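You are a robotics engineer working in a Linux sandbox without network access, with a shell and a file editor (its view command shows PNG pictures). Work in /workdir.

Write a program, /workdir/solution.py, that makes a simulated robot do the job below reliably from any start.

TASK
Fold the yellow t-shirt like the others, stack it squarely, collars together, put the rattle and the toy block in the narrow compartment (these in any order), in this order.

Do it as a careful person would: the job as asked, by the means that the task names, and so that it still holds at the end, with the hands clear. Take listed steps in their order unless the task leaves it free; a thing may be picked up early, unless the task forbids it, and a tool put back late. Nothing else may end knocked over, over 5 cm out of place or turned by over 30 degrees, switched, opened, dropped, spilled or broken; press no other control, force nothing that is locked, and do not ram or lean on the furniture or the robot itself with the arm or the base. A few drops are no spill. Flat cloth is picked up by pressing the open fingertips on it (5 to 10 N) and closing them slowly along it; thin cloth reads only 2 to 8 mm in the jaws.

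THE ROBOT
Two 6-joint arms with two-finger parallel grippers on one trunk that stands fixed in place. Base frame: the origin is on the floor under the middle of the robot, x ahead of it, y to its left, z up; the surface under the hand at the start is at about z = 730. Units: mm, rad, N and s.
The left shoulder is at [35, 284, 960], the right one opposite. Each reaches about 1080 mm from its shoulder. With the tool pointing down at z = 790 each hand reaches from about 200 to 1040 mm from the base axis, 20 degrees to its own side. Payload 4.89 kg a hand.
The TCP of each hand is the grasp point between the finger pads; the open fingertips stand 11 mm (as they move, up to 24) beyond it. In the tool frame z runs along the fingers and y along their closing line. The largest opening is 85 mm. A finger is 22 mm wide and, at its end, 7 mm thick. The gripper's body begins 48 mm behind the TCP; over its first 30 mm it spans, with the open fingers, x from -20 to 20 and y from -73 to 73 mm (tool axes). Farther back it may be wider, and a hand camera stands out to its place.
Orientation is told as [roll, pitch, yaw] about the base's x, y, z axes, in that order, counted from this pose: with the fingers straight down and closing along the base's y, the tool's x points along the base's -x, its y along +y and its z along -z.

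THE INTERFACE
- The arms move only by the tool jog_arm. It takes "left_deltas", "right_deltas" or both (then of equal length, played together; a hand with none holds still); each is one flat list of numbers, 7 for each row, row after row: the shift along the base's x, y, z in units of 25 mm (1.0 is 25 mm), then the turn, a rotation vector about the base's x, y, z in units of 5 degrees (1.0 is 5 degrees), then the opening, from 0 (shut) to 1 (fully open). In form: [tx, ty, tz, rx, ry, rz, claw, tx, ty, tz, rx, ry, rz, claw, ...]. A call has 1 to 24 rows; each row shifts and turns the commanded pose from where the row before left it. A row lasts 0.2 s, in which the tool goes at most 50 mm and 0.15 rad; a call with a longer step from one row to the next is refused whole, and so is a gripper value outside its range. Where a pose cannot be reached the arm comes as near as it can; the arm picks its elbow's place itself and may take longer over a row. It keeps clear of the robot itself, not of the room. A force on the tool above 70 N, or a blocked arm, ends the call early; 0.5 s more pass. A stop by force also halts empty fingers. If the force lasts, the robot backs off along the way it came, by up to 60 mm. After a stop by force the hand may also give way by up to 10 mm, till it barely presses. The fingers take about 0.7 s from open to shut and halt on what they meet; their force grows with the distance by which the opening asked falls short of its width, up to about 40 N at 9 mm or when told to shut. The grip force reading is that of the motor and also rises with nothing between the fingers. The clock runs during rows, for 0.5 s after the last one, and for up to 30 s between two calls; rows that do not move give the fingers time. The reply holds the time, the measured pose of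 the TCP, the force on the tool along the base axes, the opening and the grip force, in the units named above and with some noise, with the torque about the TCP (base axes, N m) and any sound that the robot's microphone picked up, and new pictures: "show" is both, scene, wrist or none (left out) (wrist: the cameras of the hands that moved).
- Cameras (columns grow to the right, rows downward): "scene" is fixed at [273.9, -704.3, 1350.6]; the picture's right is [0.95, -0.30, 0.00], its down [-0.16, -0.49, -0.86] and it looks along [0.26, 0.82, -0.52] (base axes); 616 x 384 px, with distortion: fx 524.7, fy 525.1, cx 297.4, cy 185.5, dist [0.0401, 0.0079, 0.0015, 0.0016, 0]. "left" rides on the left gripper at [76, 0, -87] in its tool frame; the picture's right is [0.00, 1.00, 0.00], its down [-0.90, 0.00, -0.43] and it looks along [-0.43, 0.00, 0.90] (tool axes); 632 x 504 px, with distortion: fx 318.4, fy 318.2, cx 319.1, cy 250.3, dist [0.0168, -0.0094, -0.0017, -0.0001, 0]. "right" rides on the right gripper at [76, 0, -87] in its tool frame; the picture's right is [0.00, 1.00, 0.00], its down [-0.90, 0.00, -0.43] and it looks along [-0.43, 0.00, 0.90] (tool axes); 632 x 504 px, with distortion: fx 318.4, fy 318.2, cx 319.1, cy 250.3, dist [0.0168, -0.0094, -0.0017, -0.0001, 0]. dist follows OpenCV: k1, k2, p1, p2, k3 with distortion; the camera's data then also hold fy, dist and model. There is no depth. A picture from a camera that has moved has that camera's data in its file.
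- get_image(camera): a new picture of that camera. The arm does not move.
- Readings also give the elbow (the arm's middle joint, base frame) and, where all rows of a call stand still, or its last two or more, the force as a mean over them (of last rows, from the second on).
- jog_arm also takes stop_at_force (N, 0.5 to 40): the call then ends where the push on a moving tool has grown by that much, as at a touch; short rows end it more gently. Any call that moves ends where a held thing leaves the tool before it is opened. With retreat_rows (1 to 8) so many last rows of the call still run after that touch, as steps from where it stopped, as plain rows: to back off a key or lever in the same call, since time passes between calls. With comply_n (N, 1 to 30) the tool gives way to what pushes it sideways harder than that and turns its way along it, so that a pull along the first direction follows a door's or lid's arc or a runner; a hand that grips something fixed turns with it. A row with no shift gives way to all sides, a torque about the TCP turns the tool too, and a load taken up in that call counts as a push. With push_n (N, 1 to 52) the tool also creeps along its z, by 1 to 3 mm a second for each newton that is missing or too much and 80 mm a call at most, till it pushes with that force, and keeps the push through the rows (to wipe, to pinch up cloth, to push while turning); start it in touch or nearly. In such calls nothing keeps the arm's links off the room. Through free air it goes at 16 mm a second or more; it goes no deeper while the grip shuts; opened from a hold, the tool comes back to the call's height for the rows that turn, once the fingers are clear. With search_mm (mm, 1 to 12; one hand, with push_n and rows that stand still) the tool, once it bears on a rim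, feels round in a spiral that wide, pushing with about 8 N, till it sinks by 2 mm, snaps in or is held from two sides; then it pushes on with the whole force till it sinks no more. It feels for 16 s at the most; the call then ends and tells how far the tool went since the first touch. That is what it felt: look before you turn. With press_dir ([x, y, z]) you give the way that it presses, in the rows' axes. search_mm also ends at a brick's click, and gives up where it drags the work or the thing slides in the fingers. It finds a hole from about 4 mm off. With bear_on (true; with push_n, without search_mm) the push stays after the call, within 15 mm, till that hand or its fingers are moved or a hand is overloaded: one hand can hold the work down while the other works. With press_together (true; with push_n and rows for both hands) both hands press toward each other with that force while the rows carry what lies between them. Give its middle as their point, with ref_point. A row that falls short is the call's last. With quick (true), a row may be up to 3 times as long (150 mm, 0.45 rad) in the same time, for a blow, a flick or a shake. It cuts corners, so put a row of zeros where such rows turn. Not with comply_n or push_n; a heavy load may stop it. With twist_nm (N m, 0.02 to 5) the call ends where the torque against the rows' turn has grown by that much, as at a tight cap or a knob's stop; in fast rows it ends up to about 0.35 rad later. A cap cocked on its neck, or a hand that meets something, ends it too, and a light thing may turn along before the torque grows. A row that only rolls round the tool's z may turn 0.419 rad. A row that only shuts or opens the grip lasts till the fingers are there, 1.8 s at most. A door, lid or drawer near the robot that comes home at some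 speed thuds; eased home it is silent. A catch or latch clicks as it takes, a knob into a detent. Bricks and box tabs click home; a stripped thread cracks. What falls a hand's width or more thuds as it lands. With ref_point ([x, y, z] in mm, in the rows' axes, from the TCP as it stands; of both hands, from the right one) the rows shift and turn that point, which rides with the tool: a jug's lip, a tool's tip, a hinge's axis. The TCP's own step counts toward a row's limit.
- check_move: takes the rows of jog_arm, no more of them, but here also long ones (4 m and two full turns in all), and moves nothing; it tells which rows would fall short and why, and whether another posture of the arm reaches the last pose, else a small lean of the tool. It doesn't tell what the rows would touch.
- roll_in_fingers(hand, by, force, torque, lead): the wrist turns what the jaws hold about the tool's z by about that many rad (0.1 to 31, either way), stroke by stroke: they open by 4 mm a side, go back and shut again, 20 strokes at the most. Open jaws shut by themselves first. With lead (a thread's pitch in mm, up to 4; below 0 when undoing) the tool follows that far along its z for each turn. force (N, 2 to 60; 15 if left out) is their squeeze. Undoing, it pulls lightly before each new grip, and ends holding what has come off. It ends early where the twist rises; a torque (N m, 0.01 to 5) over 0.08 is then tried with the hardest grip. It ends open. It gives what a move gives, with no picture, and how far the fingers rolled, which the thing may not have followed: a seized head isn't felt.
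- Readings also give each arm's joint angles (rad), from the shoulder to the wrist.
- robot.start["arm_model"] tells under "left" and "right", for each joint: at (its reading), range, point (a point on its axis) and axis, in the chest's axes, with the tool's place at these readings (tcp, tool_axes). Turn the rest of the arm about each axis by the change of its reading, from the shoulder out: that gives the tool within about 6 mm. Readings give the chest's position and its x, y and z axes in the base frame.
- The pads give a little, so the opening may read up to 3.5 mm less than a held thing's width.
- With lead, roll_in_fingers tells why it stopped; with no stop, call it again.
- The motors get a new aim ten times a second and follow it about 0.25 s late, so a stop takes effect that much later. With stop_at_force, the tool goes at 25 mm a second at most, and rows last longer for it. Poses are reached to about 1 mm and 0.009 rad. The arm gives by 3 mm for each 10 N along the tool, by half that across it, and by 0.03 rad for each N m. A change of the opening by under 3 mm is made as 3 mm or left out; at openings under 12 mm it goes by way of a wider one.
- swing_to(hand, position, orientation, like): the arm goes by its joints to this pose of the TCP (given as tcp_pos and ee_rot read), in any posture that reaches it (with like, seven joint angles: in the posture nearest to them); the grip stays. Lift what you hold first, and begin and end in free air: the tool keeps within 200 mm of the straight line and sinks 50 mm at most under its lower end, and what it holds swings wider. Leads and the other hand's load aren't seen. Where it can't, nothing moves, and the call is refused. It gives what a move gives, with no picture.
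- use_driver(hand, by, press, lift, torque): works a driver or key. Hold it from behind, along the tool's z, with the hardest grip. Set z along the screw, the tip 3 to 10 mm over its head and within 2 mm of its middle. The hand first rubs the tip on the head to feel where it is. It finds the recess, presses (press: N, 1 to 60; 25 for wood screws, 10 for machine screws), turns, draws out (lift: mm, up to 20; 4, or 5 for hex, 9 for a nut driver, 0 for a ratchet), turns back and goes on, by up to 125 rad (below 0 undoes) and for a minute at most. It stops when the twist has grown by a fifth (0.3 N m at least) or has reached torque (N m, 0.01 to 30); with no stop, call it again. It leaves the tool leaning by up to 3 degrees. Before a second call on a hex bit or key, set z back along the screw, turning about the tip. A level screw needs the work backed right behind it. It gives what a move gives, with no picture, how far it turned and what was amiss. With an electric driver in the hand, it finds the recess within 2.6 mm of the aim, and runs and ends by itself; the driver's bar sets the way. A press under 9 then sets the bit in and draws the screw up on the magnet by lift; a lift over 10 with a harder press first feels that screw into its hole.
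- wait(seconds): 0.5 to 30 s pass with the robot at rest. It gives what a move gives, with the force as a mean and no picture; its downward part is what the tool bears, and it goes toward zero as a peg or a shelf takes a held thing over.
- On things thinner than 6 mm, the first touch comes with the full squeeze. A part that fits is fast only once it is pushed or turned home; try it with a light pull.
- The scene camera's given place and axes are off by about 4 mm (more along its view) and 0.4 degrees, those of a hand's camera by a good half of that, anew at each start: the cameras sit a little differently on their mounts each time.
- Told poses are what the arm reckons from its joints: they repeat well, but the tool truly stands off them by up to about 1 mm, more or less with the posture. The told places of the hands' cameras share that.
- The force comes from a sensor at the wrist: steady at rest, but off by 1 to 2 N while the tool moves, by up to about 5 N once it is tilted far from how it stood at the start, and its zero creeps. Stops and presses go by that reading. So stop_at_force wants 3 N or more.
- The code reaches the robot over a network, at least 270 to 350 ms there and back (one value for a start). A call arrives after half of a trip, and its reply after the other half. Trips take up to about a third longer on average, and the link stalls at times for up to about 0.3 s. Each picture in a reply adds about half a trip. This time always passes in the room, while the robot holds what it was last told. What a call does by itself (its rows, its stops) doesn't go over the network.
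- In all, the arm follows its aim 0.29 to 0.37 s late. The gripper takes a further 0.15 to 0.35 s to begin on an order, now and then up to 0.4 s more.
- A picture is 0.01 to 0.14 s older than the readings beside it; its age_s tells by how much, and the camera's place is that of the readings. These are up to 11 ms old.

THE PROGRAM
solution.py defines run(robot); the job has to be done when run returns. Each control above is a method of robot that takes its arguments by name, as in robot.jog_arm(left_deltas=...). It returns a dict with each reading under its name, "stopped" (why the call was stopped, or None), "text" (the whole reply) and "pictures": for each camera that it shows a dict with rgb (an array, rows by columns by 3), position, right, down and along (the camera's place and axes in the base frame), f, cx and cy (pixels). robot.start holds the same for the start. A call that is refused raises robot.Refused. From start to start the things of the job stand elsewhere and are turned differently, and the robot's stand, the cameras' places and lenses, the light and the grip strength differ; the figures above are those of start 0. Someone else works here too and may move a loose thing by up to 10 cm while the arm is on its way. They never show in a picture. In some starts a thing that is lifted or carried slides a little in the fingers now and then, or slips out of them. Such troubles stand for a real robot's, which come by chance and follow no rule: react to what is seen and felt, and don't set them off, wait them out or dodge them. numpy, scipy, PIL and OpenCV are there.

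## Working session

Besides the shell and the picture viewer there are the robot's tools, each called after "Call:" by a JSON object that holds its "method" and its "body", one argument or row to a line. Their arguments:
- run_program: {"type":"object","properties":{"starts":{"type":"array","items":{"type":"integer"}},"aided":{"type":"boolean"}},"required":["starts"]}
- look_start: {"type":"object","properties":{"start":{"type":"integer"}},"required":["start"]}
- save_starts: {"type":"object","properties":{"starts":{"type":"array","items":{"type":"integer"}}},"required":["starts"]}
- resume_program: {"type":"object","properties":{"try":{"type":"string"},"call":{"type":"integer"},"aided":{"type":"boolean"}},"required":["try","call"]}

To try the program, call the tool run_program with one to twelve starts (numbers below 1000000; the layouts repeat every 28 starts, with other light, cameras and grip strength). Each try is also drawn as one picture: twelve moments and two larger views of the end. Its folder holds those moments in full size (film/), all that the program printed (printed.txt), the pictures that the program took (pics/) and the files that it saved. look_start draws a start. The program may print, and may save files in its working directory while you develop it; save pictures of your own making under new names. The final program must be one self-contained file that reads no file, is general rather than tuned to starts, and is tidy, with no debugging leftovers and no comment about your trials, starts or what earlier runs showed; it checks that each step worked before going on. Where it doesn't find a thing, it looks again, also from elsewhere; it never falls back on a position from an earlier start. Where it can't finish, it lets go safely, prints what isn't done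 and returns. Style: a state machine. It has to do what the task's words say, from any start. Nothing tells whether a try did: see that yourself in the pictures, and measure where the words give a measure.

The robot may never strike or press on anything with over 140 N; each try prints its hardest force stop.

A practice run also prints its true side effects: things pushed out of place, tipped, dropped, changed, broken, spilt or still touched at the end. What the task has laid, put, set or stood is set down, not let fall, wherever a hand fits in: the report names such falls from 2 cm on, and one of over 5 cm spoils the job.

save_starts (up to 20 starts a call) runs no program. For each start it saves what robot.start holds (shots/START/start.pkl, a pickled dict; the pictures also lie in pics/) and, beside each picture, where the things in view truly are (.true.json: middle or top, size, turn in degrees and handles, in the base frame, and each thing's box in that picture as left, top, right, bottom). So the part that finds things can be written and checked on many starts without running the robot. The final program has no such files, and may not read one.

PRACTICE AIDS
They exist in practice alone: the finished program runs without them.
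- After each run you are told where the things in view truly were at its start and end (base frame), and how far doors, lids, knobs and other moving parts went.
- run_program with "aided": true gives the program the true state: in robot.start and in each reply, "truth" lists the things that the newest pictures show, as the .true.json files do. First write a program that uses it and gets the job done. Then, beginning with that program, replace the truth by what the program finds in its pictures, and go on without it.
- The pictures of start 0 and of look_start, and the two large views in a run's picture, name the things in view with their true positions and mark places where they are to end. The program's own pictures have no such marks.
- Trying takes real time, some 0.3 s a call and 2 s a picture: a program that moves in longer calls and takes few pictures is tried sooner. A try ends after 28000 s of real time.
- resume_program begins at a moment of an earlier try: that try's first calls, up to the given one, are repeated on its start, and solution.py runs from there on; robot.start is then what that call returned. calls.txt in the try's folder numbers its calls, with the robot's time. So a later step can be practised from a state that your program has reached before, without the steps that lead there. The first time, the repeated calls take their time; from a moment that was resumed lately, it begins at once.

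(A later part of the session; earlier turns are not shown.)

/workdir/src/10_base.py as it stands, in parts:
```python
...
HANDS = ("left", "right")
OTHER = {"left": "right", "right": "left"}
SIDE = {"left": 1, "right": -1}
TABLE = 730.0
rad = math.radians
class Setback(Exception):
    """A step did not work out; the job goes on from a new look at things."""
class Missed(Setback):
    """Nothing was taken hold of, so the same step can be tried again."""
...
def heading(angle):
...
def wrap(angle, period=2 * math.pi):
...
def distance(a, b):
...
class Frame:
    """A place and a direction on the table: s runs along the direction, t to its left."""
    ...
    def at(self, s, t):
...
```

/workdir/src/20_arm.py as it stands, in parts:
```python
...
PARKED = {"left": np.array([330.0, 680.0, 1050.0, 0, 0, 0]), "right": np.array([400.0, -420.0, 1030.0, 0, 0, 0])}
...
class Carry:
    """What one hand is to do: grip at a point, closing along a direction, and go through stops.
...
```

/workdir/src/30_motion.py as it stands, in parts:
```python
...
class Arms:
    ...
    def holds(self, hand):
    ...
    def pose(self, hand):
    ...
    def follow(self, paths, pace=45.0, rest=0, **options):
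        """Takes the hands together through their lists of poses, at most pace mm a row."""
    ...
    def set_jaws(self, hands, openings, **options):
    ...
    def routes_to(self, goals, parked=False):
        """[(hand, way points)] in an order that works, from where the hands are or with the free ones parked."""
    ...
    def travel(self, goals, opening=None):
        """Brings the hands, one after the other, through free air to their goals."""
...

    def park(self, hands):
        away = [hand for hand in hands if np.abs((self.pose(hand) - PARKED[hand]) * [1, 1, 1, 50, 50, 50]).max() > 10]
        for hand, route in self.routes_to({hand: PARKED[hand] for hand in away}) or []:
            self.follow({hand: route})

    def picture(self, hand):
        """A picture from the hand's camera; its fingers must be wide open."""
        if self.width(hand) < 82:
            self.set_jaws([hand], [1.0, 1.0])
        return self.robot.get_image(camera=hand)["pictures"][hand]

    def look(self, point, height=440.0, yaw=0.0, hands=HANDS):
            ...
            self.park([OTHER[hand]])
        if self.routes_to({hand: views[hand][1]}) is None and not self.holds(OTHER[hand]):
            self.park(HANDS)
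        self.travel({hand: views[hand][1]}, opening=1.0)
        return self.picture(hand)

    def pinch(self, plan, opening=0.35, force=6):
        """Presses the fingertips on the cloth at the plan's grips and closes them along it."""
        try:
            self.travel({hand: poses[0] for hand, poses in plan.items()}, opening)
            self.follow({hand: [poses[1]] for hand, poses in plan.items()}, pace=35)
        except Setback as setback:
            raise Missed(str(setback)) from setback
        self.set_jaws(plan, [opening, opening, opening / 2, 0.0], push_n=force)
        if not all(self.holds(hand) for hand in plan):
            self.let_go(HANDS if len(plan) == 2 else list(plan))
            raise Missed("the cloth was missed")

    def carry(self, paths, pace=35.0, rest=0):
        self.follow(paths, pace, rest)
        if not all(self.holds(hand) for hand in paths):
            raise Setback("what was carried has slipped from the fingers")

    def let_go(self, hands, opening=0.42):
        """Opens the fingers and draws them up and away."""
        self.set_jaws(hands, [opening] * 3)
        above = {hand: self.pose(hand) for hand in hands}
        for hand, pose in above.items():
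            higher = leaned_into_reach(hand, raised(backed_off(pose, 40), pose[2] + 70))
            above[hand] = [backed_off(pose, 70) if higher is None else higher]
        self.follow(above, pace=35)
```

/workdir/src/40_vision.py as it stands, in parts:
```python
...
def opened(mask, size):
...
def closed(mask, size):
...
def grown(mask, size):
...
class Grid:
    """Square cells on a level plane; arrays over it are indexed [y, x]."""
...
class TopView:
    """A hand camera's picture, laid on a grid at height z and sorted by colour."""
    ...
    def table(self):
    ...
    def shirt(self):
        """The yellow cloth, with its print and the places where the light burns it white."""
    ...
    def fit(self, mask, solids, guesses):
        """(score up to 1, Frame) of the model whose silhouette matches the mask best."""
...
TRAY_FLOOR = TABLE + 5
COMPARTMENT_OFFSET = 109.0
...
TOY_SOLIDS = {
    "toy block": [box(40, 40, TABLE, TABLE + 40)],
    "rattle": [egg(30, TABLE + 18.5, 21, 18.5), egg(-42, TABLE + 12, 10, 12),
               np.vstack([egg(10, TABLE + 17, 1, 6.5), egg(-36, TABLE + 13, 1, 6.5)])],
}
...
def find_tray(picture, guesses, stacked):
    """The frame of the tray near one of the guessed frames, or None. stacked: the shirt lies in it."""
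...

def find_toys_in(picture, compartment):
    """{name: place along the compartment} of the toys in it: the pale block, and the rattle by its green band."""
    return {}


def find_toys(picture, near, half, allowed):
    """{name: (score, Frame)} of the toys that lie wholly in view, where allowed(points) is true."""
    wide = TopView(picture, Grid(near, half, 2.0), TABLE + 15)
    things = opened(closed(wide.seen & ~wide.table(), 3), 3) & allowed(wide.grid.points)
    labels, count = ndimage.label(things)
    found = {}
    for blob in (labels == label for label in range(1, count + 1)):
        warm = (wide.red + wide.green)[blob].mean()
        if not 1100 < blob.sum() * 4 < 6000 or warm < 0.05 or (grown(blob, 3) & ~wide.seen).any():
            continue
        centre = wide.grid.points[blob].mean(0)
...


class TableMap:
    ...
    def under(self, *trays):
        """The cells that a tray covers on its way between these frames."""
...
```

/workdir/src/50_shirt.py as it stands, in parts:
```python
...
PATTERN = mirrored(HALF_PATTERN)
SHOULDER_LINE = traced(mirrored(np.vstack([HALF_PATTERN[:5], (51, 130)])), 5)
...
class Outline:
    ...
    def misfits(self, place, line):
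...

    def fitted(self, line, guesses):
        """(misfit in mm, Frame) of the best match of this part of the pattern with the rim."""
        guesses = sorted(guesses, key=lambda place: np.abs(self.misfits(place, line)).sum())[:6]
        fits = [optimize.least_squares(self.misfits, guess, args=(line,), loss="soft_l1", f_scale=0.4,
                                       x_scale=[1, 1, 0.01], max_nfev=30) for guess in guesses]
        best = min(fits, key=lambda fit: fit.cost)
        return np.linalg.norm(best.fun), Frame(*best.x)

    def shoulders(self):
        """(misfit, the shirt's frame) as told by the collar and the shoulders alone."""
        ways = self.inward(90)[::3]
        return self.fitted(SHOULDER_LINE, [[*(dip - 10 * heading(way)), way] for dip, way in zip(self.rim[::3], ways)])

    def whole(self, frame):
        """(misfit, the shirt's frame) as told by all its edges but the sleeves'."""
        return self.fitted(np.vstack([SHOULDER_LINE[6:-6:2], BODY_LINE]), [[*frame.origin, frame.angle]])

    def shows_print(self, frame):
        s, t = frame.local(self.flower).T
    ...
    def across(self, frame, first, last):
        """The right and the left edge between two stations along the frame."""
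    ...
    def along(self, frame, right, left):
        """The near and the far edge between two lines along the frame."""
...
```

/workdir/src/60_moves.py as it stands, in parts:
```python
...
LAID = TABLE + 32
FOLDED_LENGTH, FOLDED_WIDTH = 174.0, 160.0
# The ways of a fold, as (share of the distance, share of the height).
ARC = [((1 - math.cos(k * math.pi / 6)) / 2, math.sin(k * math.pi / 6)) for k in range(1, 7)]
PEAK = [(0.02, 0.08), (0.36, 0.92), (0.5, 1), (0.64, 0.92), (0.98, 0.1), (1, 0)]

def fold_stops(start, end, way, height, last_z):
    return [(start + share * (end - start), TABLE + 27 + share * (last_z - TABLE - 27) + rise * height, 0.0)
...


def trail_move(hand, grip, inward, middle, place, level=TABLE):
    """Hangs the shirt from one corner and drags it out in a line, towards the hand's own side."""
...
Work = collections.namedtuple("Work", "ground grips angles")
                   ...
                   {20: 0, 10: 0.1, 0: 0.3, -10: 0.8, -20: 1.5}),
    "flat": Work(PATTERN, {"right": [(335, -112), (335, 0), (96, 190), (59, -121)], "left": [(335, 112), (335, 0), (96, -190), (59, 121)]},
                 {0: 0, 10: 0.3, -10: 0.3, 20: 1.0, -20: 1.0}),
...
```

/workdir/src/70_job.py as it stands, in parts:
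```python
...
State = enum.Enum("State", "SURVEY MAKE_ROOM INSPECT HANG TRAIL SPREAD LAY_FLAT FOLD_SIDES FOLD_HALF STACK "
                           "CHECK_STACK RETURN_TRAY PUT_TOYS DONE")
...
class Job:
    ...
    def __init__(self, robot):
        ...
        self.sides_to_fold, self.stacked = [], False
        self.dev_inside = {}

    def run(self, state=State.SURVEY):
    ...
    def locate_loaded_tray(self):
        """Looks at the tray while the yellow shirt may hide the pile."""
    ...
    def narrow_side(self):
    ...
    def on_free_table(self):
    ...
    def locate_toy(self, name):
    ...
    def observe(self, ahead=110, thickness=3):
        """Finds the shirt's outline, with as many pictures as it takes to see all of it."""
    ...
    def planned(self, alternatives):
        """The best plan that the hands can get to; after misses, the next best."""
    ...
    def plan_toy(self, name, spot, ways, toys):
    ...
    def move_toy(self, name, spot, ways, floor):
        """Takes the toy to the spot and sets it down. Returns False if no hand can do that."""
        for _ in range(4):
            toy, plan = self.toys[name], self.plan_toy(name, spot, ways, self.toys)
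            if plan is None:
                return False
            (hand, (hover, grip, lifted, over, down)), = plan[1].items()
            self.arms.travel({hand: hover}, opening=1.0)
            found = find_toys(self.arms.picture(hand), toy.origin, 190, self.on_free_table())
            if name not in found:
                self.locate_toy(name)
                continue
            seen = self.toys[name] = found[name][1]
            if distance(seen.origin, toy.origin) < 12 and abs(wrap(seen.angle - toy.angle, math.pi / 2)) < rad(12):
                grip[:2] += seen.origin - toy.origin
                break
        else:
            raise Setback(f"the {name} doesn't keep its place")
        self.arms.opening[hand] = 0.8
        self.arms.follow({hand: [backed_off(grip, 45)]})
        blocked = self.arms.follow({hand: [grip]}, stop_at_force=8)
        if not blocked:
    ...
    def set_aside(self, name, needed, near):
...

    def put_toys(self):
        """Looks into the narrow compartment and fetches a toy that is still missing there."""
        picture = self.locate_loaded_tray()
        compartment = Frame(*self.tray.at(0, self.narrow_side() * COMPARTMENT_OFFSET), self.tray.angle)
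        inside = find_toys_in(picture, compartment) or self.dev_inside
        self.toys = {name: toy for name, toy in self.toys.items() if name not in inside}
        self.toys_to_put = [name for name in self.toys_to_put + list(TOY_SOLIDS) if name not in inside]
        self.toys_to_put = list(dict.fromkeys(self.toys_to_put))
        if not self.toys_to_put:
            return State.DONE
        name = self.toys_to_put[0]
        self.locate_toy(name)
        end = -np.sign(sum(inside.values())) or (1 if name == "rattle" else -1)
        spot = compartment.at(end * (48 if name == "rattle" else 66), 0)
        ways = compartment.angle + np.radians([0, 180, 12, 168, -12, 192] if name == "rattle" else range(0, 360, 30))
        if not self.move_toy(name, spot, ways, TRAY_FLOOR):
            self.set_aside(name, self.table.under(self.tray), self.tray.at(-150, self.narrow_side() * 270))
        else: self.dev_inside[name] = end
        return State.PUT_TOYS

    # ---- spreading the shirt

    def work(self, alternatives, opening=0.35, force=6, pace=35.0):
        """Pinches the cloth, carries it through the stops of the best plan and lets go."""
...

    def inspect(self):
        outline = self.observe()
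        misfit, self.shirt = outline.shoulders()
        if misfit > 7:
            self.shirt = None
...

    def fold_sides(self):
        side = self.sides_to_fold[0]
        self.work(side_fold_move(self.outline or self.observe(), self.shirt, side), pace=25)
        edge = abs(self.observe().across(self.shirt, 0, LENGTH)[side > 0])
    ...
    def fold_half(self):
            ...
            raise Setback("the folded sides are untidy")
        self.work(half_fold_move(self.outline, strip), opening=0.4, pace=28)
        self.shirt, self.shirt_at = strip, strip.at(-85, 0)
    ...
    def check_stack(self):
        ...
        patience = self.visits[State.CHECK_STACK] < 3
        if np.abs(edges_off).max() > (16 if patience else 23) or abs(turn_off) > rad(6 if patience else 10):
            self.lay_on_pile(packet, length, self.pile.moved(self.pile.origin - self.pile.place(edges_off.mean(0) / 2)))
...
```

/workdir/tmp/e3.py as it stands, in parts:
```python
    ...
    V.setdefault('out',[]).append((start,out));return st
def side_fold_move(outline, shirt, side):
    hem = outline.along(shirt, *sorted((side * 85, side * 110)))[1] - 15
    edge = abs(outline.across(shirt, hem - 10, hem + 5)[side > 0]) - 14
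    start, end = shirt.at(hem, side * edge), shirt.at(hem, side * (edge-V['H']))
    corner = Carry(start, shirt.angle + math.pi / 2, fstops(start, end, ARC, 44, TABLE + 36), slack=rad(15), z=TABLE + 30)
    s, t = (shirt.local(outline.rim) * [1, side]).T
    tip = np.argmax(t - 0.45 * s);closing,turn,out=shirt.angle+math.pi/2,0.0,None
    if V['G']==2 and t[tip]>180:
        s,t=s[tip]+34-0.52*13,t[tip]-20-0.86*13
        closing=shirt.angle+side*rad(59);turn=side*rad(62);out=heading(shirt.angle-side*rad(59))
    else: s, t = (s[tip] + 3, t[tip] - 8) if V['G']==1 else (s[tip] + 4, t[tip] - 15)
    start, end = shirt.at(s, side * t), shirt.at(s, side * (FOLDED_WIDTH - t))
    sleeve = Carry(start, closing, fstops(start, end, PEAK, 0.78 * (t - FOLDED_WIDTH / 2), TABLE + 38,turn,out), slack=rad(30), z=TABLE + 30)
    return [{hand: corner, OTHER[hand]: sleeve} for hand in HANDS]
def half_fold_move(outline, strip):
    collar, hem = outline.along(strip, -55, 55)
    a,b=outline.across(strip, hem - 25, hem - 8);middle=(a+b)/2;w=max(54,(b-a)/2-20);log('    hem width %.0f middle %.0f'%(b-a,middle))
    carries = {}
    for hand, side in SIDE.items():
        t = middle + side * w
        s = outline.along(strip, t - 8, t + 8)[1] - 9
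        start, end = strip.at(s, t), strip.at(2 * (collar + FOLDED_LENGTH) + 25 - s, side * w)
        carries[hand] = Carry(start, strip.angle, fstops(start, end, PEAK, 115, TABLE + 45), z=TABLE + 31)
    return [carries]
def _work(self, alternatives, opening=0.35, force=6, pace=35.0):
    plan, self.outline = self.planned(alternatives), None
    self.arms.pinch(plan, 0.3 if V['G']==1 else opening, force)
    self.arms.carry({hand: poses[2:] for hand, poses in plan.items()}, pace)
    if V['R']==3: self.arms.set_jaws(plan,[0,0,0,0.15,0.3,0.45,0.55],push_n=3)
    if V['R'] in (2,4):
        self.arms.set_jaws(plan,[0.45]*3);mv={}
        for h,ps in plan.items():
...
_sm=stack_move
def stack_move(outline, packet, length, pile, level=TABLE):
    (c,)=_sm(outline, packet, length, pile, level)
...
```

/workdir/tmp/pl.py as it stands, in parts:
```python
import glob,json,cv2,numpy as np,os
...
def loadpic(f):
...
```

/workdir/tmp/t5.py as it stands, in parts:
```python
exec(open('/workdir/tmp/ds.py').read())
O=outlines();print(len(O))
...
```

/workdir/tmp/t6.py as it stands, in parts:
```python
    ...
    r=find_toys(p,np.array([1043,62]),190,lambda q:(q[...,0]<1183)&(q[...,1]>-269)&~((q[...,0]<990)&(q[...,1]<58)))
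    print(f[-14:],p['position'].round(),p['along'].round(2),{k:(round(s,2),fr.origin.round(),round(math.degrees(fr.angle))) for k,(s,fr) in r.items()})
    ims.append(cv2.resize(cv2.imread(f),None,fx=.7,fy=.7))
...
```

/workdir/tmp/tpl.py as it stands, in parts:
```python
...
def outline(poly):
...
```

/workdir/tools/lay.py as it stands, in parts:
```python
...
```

View /workdir/tmp/a.png

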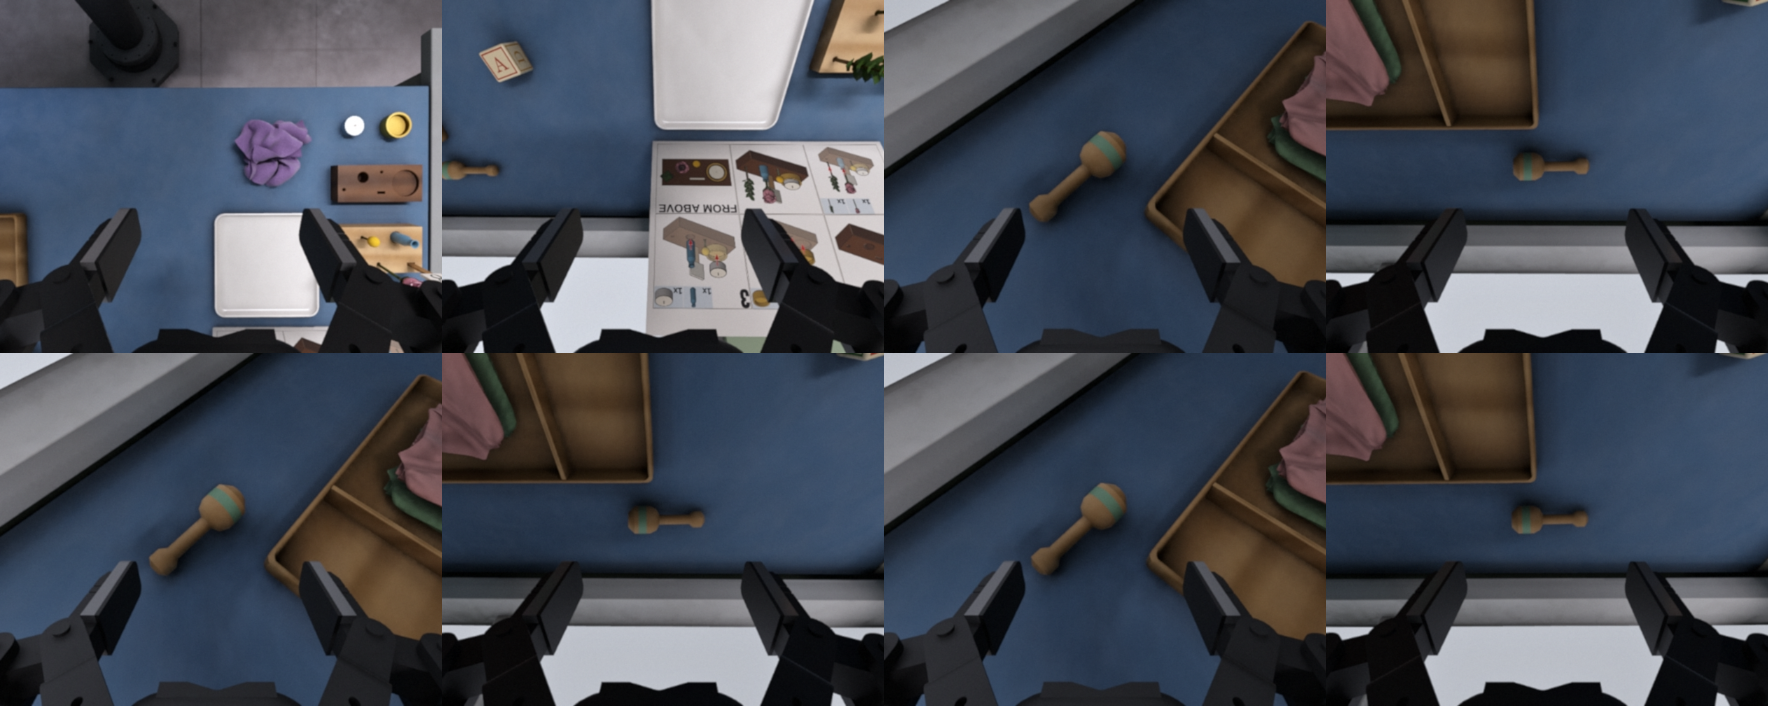

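```bash
cd /workdir; cat > tmp/t7.py <<'E'
exec(open('/workdir/tmp/ds.py').read())
D=[]
for r in sorted(glob.glob('runs/02[58]_*')):
    r=r[5:];fs=sorted(glob.glob(f'runs/{r}/s*PUT_TOYS.bin'))
    if not fs or r.startswith('025'): continue
    for k,f in enumerate(fs):
        n=int(os.path.basename(f)[1:4]);d=pickle.loads(zlib.decompress(open(f,'rb').read()))
        if not isinstance(d['tray'],tuple): continue
        tray=Frame(*d['tray'][1:])
        p=[q for q in pics(r) if int(os.path.basename(q)[:3])>n]
        if not p: continue
        pic=loadpic(p[0]);t=find_tray(pic,[tray],True)
        if t is None: print(r,f,'no tray');continue
        D.append((r,k,pic,t))
pickle.dump([(r,k,pic,(*t.origin,t.angle)) for r,k,pic,t in D],open('tmp/intray.pk','wb'))
ims=[]
for r,k,pic,t in D:
    c=t.at(0,109);v=TopView(pic,Grid(c,(140,80),0.7),TRAY_FLOOR+20);im=v.rgb.astype(np.uint8)[:,:,::-1].transpose(1,0,2)[::-1,::-1].copy()
    cv2.putText(im,r[9:]+' %d'%k,(2,11),0,0.4,(255,255,255),1);ims.append(im)
while len(ims)%7: ims.append(ims[0]*0)
cv2.imwrite('tmp/a.png',np.vstack([np.hstack(ims[i:i+7]) for i in range(0,len(ims),7)]))
E
python3 tmp/t7.py; ls runs/028_start5/pics | tail -5; ls runs/028_start5/*PUT*; ls runs | grep 025
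```

```text
028_start19 runs/028_start19/s232_PUT_TOYS.bin no tray
028_start21 runs/028_start21/s100_PUT_TOYS.bin no tray
179_right.png
181_right.json
181_right.png
191_right.json
191_right.png
runs/028_start5/s109_PUT_TOYS.bin
runs/028_start5/s123_PUT_TOYS.bin
runs/028_start5/s138_PUT_TOYS.bin
runs/028_start5/s152_PUT_TOYS.bin
025_start11
025_start2
025_start4
025_start9
```

View /workdir/tmp/a.png

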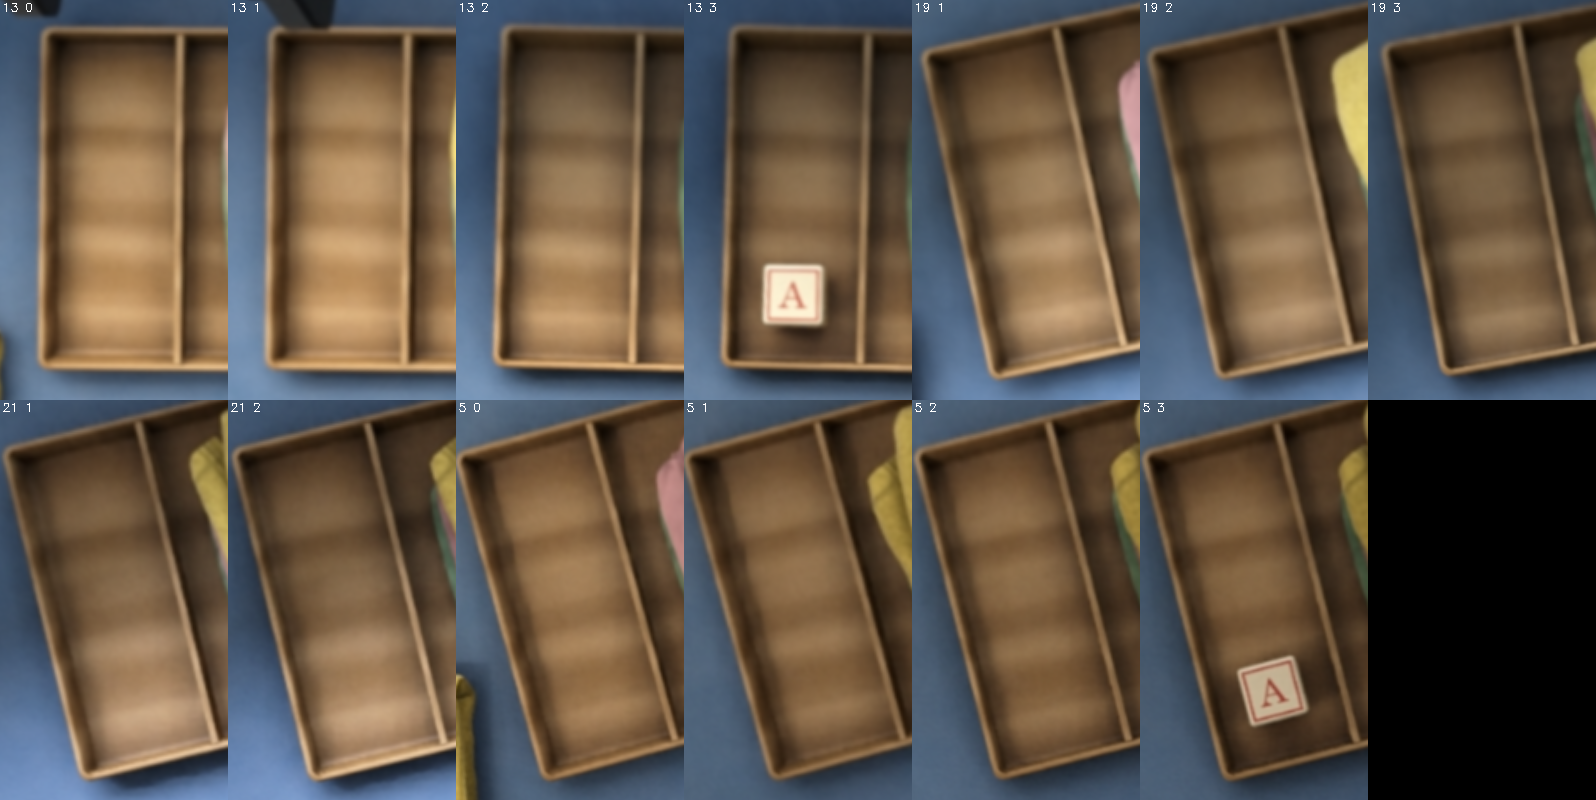

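```bash
cd /workdir; cat > tmp/t7.py <<'E'
exec(open('/workdir/tmp/ds.py').read())
D=[]
for r in sorted(glob.glob('runs/02[58]_*')):
    r=r[5:];fs=sorted(glob.glob(f'runs/{r}/s*PUT_TOYS.bin'))
    if not fs: continue
    d=pickle.loads(zlib.decompress(open(fs[-1],'rb').read()))
    tray=Frame(*d['tray'][1:])
    for f in pics(r)[-4:]:
        pic=loadpic(f);t=find_tray(pic,[tray],True)
        if t is None or pic['position'][2]<1000: continue
        D.append((r,f[-13:-10],pic,t))
pickle.dump([(r,k,pic,(*t.origin,t.angle)) for r,k,pic,t in D],open('tmp/intray.pk','wb'))
ims=[]
for r,k,pic,t in D:
    c=t.at(0,109);v=TopView(pic,Grid(c,(140,80),0.8),TRAY_FLOOR+25);im=v.rgb.astype(np.uint8)[:,:,::-1].transpose(1,0,2)[::-1,::-1].copy()
    cv2.putText(im,r[9:]+' %s'%k,(2,11),0,0.4,(255,255,255),1);ims.append(im)
while len(ims)%9: ims.append(ims[0]*0)
cv2.imwrite('tmp/a.png',np.vstack([np.hstack(ims[i:i+9]) for i in range(0,len(ims),9)]))
E
python3 tmp/t7.py
```

```text
(no output)
```

View /workdir/tmp/a.png

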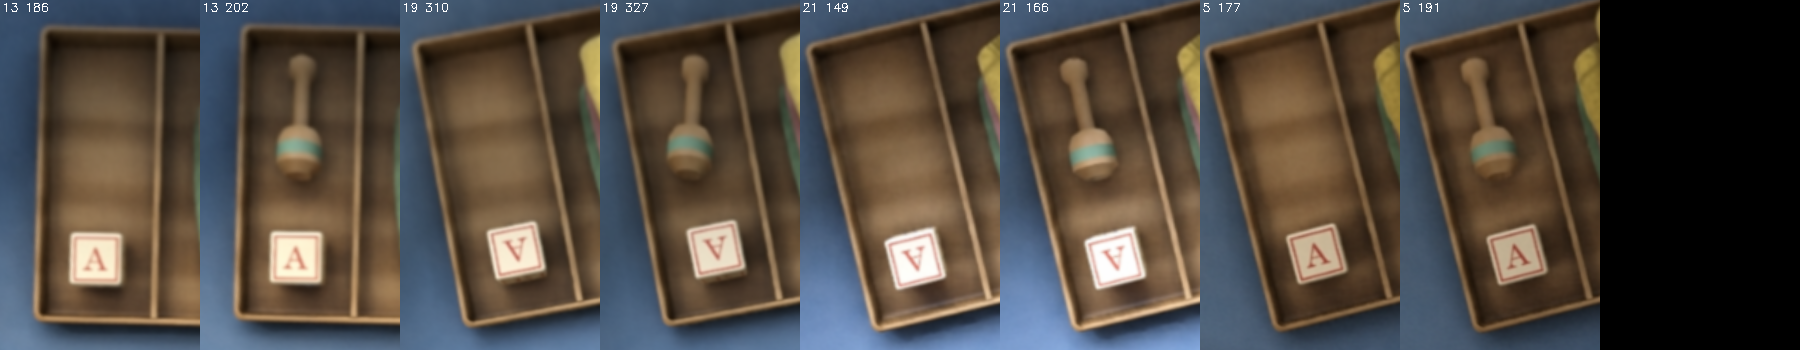

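```bash
cd /workdir; sed -n '/== FOLD_HALF/,$p' runs/029_start339/log.txt | cut -c1-250; cat tools/ed.py; grep -l "left the tool" runs/*/log.txt; grep -h "slipped" runs/*/log.txt | sort | uniq -c
cat > tmp/t8.py <<'E'
exec(open('/workdir/tmp/ds.py').read())
def stats(pic,tray):
    comp=Frame(*tray.at(0,109),tray.angle)
    view=TopView(pic,Grid(comp.origin,140,1.0),TRAY_FLOOR+28)
    local=comp.local(view.grid.points)
    inside=view.seen&(np.abs(local)<(108,38)).all(-1)
    warm=view.red+view.green
    mw,mb=np.median(warm[inside]),np.median(view.bright[inside])
    pale=opened(closed(inside&(warm<0.62*mw)&(view.red>-0.02)&(view.bright>1.15*mb),13),21)
    band=opened(inside&(view.red<0.2*np.median(view.red[inside]))&(view.green>-0.1)&~grown(pale,9),5)
    return round(mw,2),round(np.median(view.red[inside]),2),int(pale.sum()),int(band.sum())
for r,k,pic,t in pickle.load(open('tmp/intray.pk','rb')): print(r,k,stats(pic,Frame(*t)))
res=[]
for r in sorted(glob.glob('runs/02[5-9]_*')):
    r=r[5:];fs=sorted(glob.glob(f'runs/{r}/s*MAKE_ROOM.bin'))
    if not fs: continue
    tray=Frame(*pickle.loads(zlib.decompress(open(fs[0],'rb').read()))['tray'][1:])
    for f in pics(r)[2:5]:
        pic=loadpic(f)
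        if distance(pic['position'],tray.origin)<200: res.append(stats(pic,tray))
res=np.array(res);print(len(res),res.min(0),res.max(0))
E
python3 tmp/t8.py
```

```text
== FOLD_HALF call 85 t=248 real 748
    squared  (F(637 -78 -1) 353.0 155.8)
    hem width 122 middle -3
    plan left [805 -29 761 y-91 l0] [798 -28 767 y-91 l1] [686 -26 869 y-91 l14] [639 -25 880 y-91 l19] [593 -24 872 y-91 l24] [481 -22 781 y-91 l37] [475 -22 770 y-91 l38]
    plan right [785 -138 761 y89 l10] [779 -138 767 y89 l10] [679 -135 869 y89 l17] [638 -135 880 y89 l21] [597 -134 872 y89 l26] [498 -132 781 y89 l38] [492 -131 770 y89 l39]
    TEXT clock: 262.1 | left_tcp_pos: [805.5, -27.7, 758.1] | left_ee_rot: [0.0, 0.002, -1.583] | left_contact_force: [0.8, -0.2, 2.3] | left_mean force: [-0.06, -0.18, 3.29] | left_ft_torque: [0.0, 0.04, -0.01] | left_gripper_width: 17.3 | left_grip
    pinch left[806 -28 758 y-91 l0] w17.3 right[784 -137 757 y89 l10] w16.8
  !! Setback a move was stopped: stopped in row 3 (left hand): the held thing left the tool; the commanded pose is now the measured one | line 1427
== INSPECT call 95 t=278 real 878
    truth [635.0, -70.0, 739.0] top 757.0 open 0.43 corners [[780.0, -146.0, 736.0], [815.0, -32.0, 740.0], [484.0, -3.0, 739.0], [479.0, -94.0, 737.0]]
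    outline [643. -75.] area 41512 pic 15
    shoulders  (11.2 F(513 -120 41))
== HANG call 98 t=286 real 885
stopped (dev)
end call 98 t=286 real 885
def sub(p,a,b,n=1):
    import glob
    p=glob.glob(f'/workdir/src/{p}*')[0] if not p.startswith(('tools','tmp')) else '/workdir/'+p
    s=open(p).read(); assert s.count(a)>=1,(p,a); assert n!=1 or s.count(a)==1,('many',p,a); open(p,'w').write(s.replace(a,b))
def between(p,a,b,new):
    import glob
    p=glob.glob(f'/workdir/src/{p}*')[0]
    s=open(p).read(); i=s.index(a); j=s.index(b,i); open(p,'w').write(s[:i]+new+s[j:])
runs/029_start339/log.txt
028_start13 186 (np.float32(0.44), np.float32(0.21), 1554, 0)
028_start13 202 (np.float32(0.43), np.float32(0.21), 1585, 395)
028_start19 310 (np.float32(0.44), np.float32(0.21), 1556, 0)
028_start19 327 (np.float32(0.43), np.float32(0.22), 1577, 382)
028_start21 149 (np.float32(0.45), np.float32(0.23), 1753, 0)
028_start21 166 (np.float32(0.45), np.float32(0.23), 1757, 398)
028_start5 177 (np.float32(0.51), np.float32(0.26), 1535, 0)
028_start5 191 (np.float32(0.52), np.float32(0.27), 1564, 362)
33 [0.41       0.18000001 0.         0.        ] [0.55000001 0.28999999 0.         0.        ]
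```

```bash
cd /workdir; cat > tmp/c1.py <<'E'
import sys;sys.path.insert(0,'tools');from ed import *
between('50','    def fitted(','    def whole(','''    def fitted(self, line, guesses):
        """(misfit in mm, Frame) of the best match of this part of the pattern with the rim."""
        distinct = []
        for guess in sorted(guesses, key=lambda place: np.abs(self.misfits(place, line)).sum()):
            if len(distinct) < 10 and all(distance(guess, other) > 15 for other in distinct):
                distinct.append(guess)
        fits = [optimize.least_squares(self.misfits, guess, args=(line,), loss="soft_l1", f_scale=0.4,
                                       x_scale=[1, 1, 0.01], max_nfev=30) for guess in distinct]
        best = min(fits, key=lambda fit: fit.cost)
        return np.linalg.norm(best.fun), Frame(*best.x)

    def shoulders(self):
        """(misfit, the shirt's frame) as told by the collar and the shoulders alone."""
        return self.fitted(SHOULDER_LINE, [[*(dip - 10 * heading(way)), way]
                                           for dip, inward in zip(self.rim[::2], self.inward(90)[::2])
                                           for way in inward + np.array([-0.2, 0, 0.2])])

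''')
between('40','def find_toys_in(','    wide = TopView','''def find_toys_in(picture, compartment):
    """{name: place along the compartment} of the toys in it: the pale block, and the rattle by its green band."""
    view = TopView(picture, Grid(compartment.origin, 140, 1.0), TRAY_FLOOR + 28)
    local = compartment.local(view.grid.points)
    inside, warm = view.seen & (np.abs(local) < (108, 38)).all(-1), view.red + view.green
    pale = inside & (warm < 0.62 * np.median(warm[inside])) & (view.bright > 1.15 * np.median(view.bright[inside]))
    block = opened(closed(pale & (view.red > -0.02), 13), 21)
    band = opened(inside & (view.red < 0.2 * np.median(view.red[inside])) & (view.green > -0.1) & ~grown(block, 9), 5)
    return {name: local[mask][:, 0].mean() for name, mask, least in (("toy block", block, 600), ("rattle", band, 110))
            if mask.sum() > least}


def find_toys(picture, near, half, allowed, wholly=True):
    """{name: (score, Frame)} of the toys that lie (wholly) in view, where allowed(points) is true."""
''')
sub('40','or warm < 0.05 or (grown(blob, 3) & ~wide.seen).any():','or warm < 0.05 or (wholly and (grown(blob, 3) & ~wide.seen).any()):')
# motion
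between('30','    def park(self','    def picture(','''    def park(self, hands):
        """Takes these hands out of the way, and with them another free hand that bars their way."""
        for group in (hands, [hand for hand in HANDS if hand in hands or not self.holds(hand)]):
            away = [hand for hand in group if np.abs((self.pose(hand) - PARKED[hand]) * [1, 1, 1, 50, 50, 50]).max() > 10]
            routes = self.routes_to({hand: PARKED[hand] for hand in away})
            if routes is not None:
                for hand, route in routes:
                    self.follow({hand: route})
                return

''')
sub('30','''        if self.routes_to({hand: views[hand][1]}) is None and not self.holds(OTHER[hand]):
            self.park(HANDS)
''','')
between('30','    def pinch(','    def carry(','''    def pinch(self, plan, opening=0.35, force=6):
        """Presses the fingertips on the cloth at the plan's grips and closes them along it."""
        try:
            self.travel({hand: poses[0] for hand, poses in plan.items()}, opening)
            self.follow({hand: [poses[1]] for hand, poses in plan.items()}, pace=35)
        except Setback as setback:
            raise Missed(str(setback)) from setback
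        try:
            self.set_jaws(plan, [opening, opening, opening / 2, 0.0], push_n=force)
        except Setback:
            self.set_jaws(plan, [0.0])
        if not all(self.holds(hand) for hand in plan):
            self.let_go(list(plan))
            raise Missed("the cloth was missed")

''')
# moves
between('60','def fold_stops(','def trail_move(','''def fold_stops(start, end, way, height, last_z, wipe):
    """The stops of a fold. The last one is for the open fingers, which wipe the pinched edge flat."""
    stops = [(start + share * (end - start), TABLE + 27 + share * (last_z - TABLE - 27) + rise * height) for share, rise in way]
    return stops + [(end + wipe * (end - start) / distance(start, end), last_z + 2)]


''')
between('60','def side_fold_move(','def stack_move(','''def side_fold_move(outline, shirt, side):
    """Folds one side of the shirt, with its sleeve, towards the middle."""
    hem = outline.along(shirt, *sorted((side * 85, side * 110)))[1] - 15
    edge = abs(outline.across(shirt, hem - 10, hem + 5)[side > 0]) - 14
    stops = fold_stops(shirt.at(hem, side * edge), shirt.at(hem, side * (edge - HEM_TRAVEL)), ARC, 44, TABLE + 36, HEM_WIPE)
    corner = Carry(shirt.at(hem, side * edge), shirt.angle + math.pi / 2, stops, slack=rad(15), z=TABLE + 30)
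    s, t = (shirt.local(outline.rim) * [1, side]).T
    tip = np.argmax(t - 0.45 * s)
    s, t = s[tip] + 4, t[tip] - 15
    short = 22 if t < 170 else SLEEVE_SHORT
    start, end = shirt.at(s, side * t), shirt.at(s, side * (FOLDED_WIDTH + short - t))
    stops = fold_stops(start, end, PEAK, 0.78 * (t - FOLDED_WIDTH / 2), TABLE + 38, 40)
    sleeve = Carry(start, shirt.angle + math.pi / 2, stops, slack=rad(45), z=TABLE + 30)
    return [{hand: corner, OTHER[hand]: sleeve} for hand in HANDS]


def half_fold_move(outline, strip):
    """Folds the hem over to the shoulders."""
    collar, hem = outline.along(strip, -55, 55)
    right, left = outline.across(strip, hem - 25, hem - 8)
    apart = max(54, (left - right) / 2 - 20)
    carries = {}
    for hand, side in SIDE.items():
        t = (right + left) / 2 + side * apart
        s = outline.along(strip, t - 12, t + 12)[1] - 9
        start, end = strip.at(s, t), strip.at(2 * (collar + FOLDED_LENGTH) + 25 - s, side * apart)
        carries[hand] = Carry(start, strip.angle, fold_stops(start, end, PEAK, 115, TABLE + 45, 35), z=TABLE + 31)
    return [carries]


''')
sub('60','FOLDED_LENGTH, FOLDED_WIDTH = 174.0, 160.0\n','FOLDED_LENGTH, FOLDED_WIDTH = 174.0, 160.0\nHEM_TRAVEL, HEM_WIPE, SLEEVE_SHORT = 66.0, 28.0, 6.0\n')
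sub('60','''"flat": Work(PATTERN, {''','''"flat": Work(PATTERN * (1.04, 1), {''')
# job
sub('70','''        self.dev_inside = {}
''','')
between('70','    def work(','    def inspect(','')
sub('70','''    def fold_sides(self):''','''    def fold(self, alternatives, opening, pace):
        """Pinches the cloth, lays it over and wipes it flat."""
        plan, self.outline = self.planned(alternatives), None
        self.arms.pinch(plan, opening)
        self.arms.carry({hand: poses[2:-1] for hand, poses in plan.items()}, pace)
        self.arms.set_jaws(plan, [0.45] * 3)
        self.arms.follow({hand: poses[-1:] for hand, poses in plan.items()}, pace=20)
        self.arms.lift_off(plan)

    def fold_sides(self):''')
sub('70','self.work(side_fold_move(self.outline or self.observe(), self.shirt, side), pace=25)','self.fold(side_fold_move(self.outline or self.observe(), self.shirt, side), opening=0.35, pace=25)')
sub('70','self.work(half_fold_move','self.fold(half_fold_move')
sub('30','''        self.set_jaws(hands, [opening] * 3)
        above =''','''        self.set_jaws(hands, [opening] * 3)
        self.lift_off(hands)

    def lift_off(self, hands):
        above =''')
between('70','        for _ in range(4):\n            toy, plan','        self.arms.opening[hand] = 0.8','''        for _ in range(4):
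            toy, plan = self.toys[name], self.plan_toy(name, spot, ways, self.toys)
            if plan is None:
                return False
            (hand, (hover, grip, lifted, over, down)), = plan[1].items()
            self.arms.travel({hand: hover}, opening=1.0)
            found = find_toys(self.arms.picture(hand), toy.origin, 190, self.on_free_table(), wholly=False)
            if name in found:
                self.toys[name] = found[name][1]
            else:
                self.locate_toy(name)
                self.arms.travel({hand: hover}, opening=1.0)
            seen = self.toys[name]
            if distance(seen.origin, toy.origin) < 12 and abs(wrap(seen.angle - toy.angle, math.pi / 2)) < rad(12):
                grip[:2] += seen.origin - toy.origin
                break
        else:
            raise Setback(f"the {name} doesn't keep its place")
''')
between('70','    def put_toys(','    # ---- spreading','''    def put_toys(self):
        """Looks into the narrow compartment and fetches a toy that is still missing there."""
        picture = self.locate_loaded_tray()
        compartment = Frame(*self.tray.at(0, self.narrow_side() * COMPARTMENT_OFFSET), self.tray.angle)
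        inside = find_toys_in(picture, compartment)
        self.toys = {name: toy for name, toy in self.toys.items() if name not in inside}
        self.toys_to_put = [name for name in dict.fromkeys(self.toys_to_put + list(TOY_SOLIDS)) if name not in inside]
        if not self.toys_to_put:
            return State.DONE
        name = self.toys_to_put[0]
        self.locate_toy(name)
        end = -np.sign(sum(inside.values())) or (1 if name == "rattle" else -1)
        spot = compartment.at(end * (48 if name == "rattle" else 66), 0)
        ways = compartment.angle + np.radians([0, 180, 12, 168, -12, 192] if name == "rattle" else range(0, 360, 30))
        if not self.move_toy(name, spot, ways, TRAY_FLOOR):
            self.set_aside(name, self.table.under(self.tray), self.tray.at(-150, self.narrow_side() * 270))
        return State.PUT_TOYS

''')
sub('70','if misfit > 7:','if misfit > 6.5:')
sub('70','(16 if patience else 23) or abs(turn_off) > rad(6 if patience else 10)','(19 if patience else 24) or abs(turn_off) > rad(9 if patience else 12)')
E
python3 tmp/c1.py; cat tmp/tp.py | head -80; cat tmp/tpl.py | wc -l
```

```text
import sys;sys.path.insert(0,'tools')
from lay import *
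import pickle,time,glob
exec(''.join(open(f).read() for f in sorted(glob.glob('src/[1-7]0_*.py'))))
find_toys_in=lambda a,b:{}
Frame.__repr__ = lambda f: '(%.0f %.0f %.0f)' % (*f.origin, math.degrees(f.angle))
def outline(poly):
    g=Grid(poly.mean(0),400,1.5);m=cv2.fillPoly(np.zeros(g.points.shape[:2],np.uint8),[g.index(poly).round().astype(np.int32)],1)>0
    return Outline(g,m,m&False)
def make(s):
    T=things(s);j=Job.__new__(Job);j.visits=collections.Counter();j.misses=0;j.shirt_level=TABLE;hx,hy=T['baby t-shirt']['centre'][:2]
    F=188+50*round((hx-128-188)/50)
    py=T['square plate']['centre'][1] if 'square plate' in T else T['napkin']['centre'][1]-8 if 'napkin' in T else {7:890,27:890,22:540,24:540}[s]
    p=T['folded baby t-shirt'];j.pile=Frame(*p['centre'][:2],rad(p['yaw']+90))
    j.tray=j.tray_home=Frame(*T['gift tray']['centre'][:2],rad(T['gift tray']['yaw']+90)) if 'gift tray' in T else Frame(*j.pile.at(0,52),j.pile.angle)
    j.toys={n:Frame(*T[n]['centre'][:2],rad(T[n]['yaw']-90)) for n in TOY_SOLIDS}
    t=j.table=TableMap();X,Y=t.grid.points[...,0]-F,t.grid.points[...,1]-py
    t.bare=(X>0)&(X<700)&(Y>-990)&~((abs(X-125)<85)&(Y>-85))&~((X>257)&(Y>-107))&~((X>480)&(Y>-135))&~t.under(j.tray)
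    t.top=t.bare;t.cloth=np.hypot(*(t.grid.points-[hx,hy]).transpose(2,0,1))<100
    t.find_edges(j.tray);t.settle(j.tray,j.toys.values());j.F=F;j.heap=np.array([hx,hy]);j.B=np.array(T['baby t-shirt']['own_corners'][1][:2])
    return j
def c(p): return '--' if not p else '%.1f'%p[0]
def fake_move(j):
    def mv(name,spot,ways,floor):
        p=j.plan_toy(name,spot,ways,j.toys)
        if p:
            (h,ps),=p[1].items();j.o+=' %s:%s%s>%s'%(name[-5:-3],h[0],c(p),spot.round().astype(int));j.toys[name]=Frame(*spot,j.toys[name].angle+ps[3][3]-ps[2][3])
        return bool(p)
    j.move_toy=mv
    def sl(g):
        j.o+=' SLIDE%s'%(g.origin-j.tray.origin).round();j.pile=j.pile_with(g);j.tray=g
    j.slide_tray=sl;j.locate_tray=lambda:None;j.locate_toy=lambda n:None
for s in [int(a) for a in sys.argv[1:]] or range(28):
    t0=time.time();j=make(s);j.o='';fake_move(j)
    try:
        j.make_room();P=j.places;W=P['flat']
        j.o+=' | W%s'%W.moved((-j.F,0))
        j.o+=' hang '+c(best_plan([{'right':trail_move('right',j.B+18*heading(rad(55)),rad(55),j.heap,P['trail'])}]))
        here=pose_at(P['trail'].at(0,-200),770,rad(-48));g=P['trail'].at(60,185)
        held=spread_move('right',here[:2],here[3]+math.pi/2,380,P['spread']).from_grip('right',here)
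        j.o+=' spr '+c(held and agree({'right':[(held[0],[here,here]+held[1])],'left':spread_move('left',g,rad(-125),380,P['spread']).ways('left')}))
        G=Frame(*P['spread'].at(-190,105),P['spread'].angle-rad(38-75)+rad(-0))
        G=Frame(*P['spread'].at(-185,100),P['spread'].angle+rad(-37))
        j.o+=' lay '+c(best_plan(lay_flat_move(G,W)))
        o=outline(W.place(PATTERN))
        j.o+=' sides '+c(best_plan(side_fold_move(o,W,-1)))+' '+c(best_plan(side_fold_move(o,W,1)))
        o=outline(W.place([(0,-80),(346,-76),(346,76),(0,80)]));j.o+=' half '+c(best_plan(half_fold_move(o,o.squared(W)[0])))
        j.outline=o=outline(W.place([(0,-80),(178,-80),(178,80),(0,80)]));pk,L,_=o.squared(W);j.packet=lambda:(pk,L);j.shirt_level=TABLE
        j.lay_on_pile=lambda a,b,p:setattr(j,'o',j.o+' stack '+c(best_plan(stack_move(o,a,b,p))))
        j.stack();j.table.cloth[:]=False;j.return_tray();j.toys_to_put=list(TOY_SOLIDS);j.dev_inside={};j.locate_loaded_tray=lambda:None
        for k in range(5):
            if j.put_toys() is State.DONE:break
    except Setback as e: j.o+=' !!'+str(e)
    print(s,j.F,j.o.replace('. ',' ').replace('.]',']'),'%.0fs'%(time.time()-t0),flush=True)
32
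```

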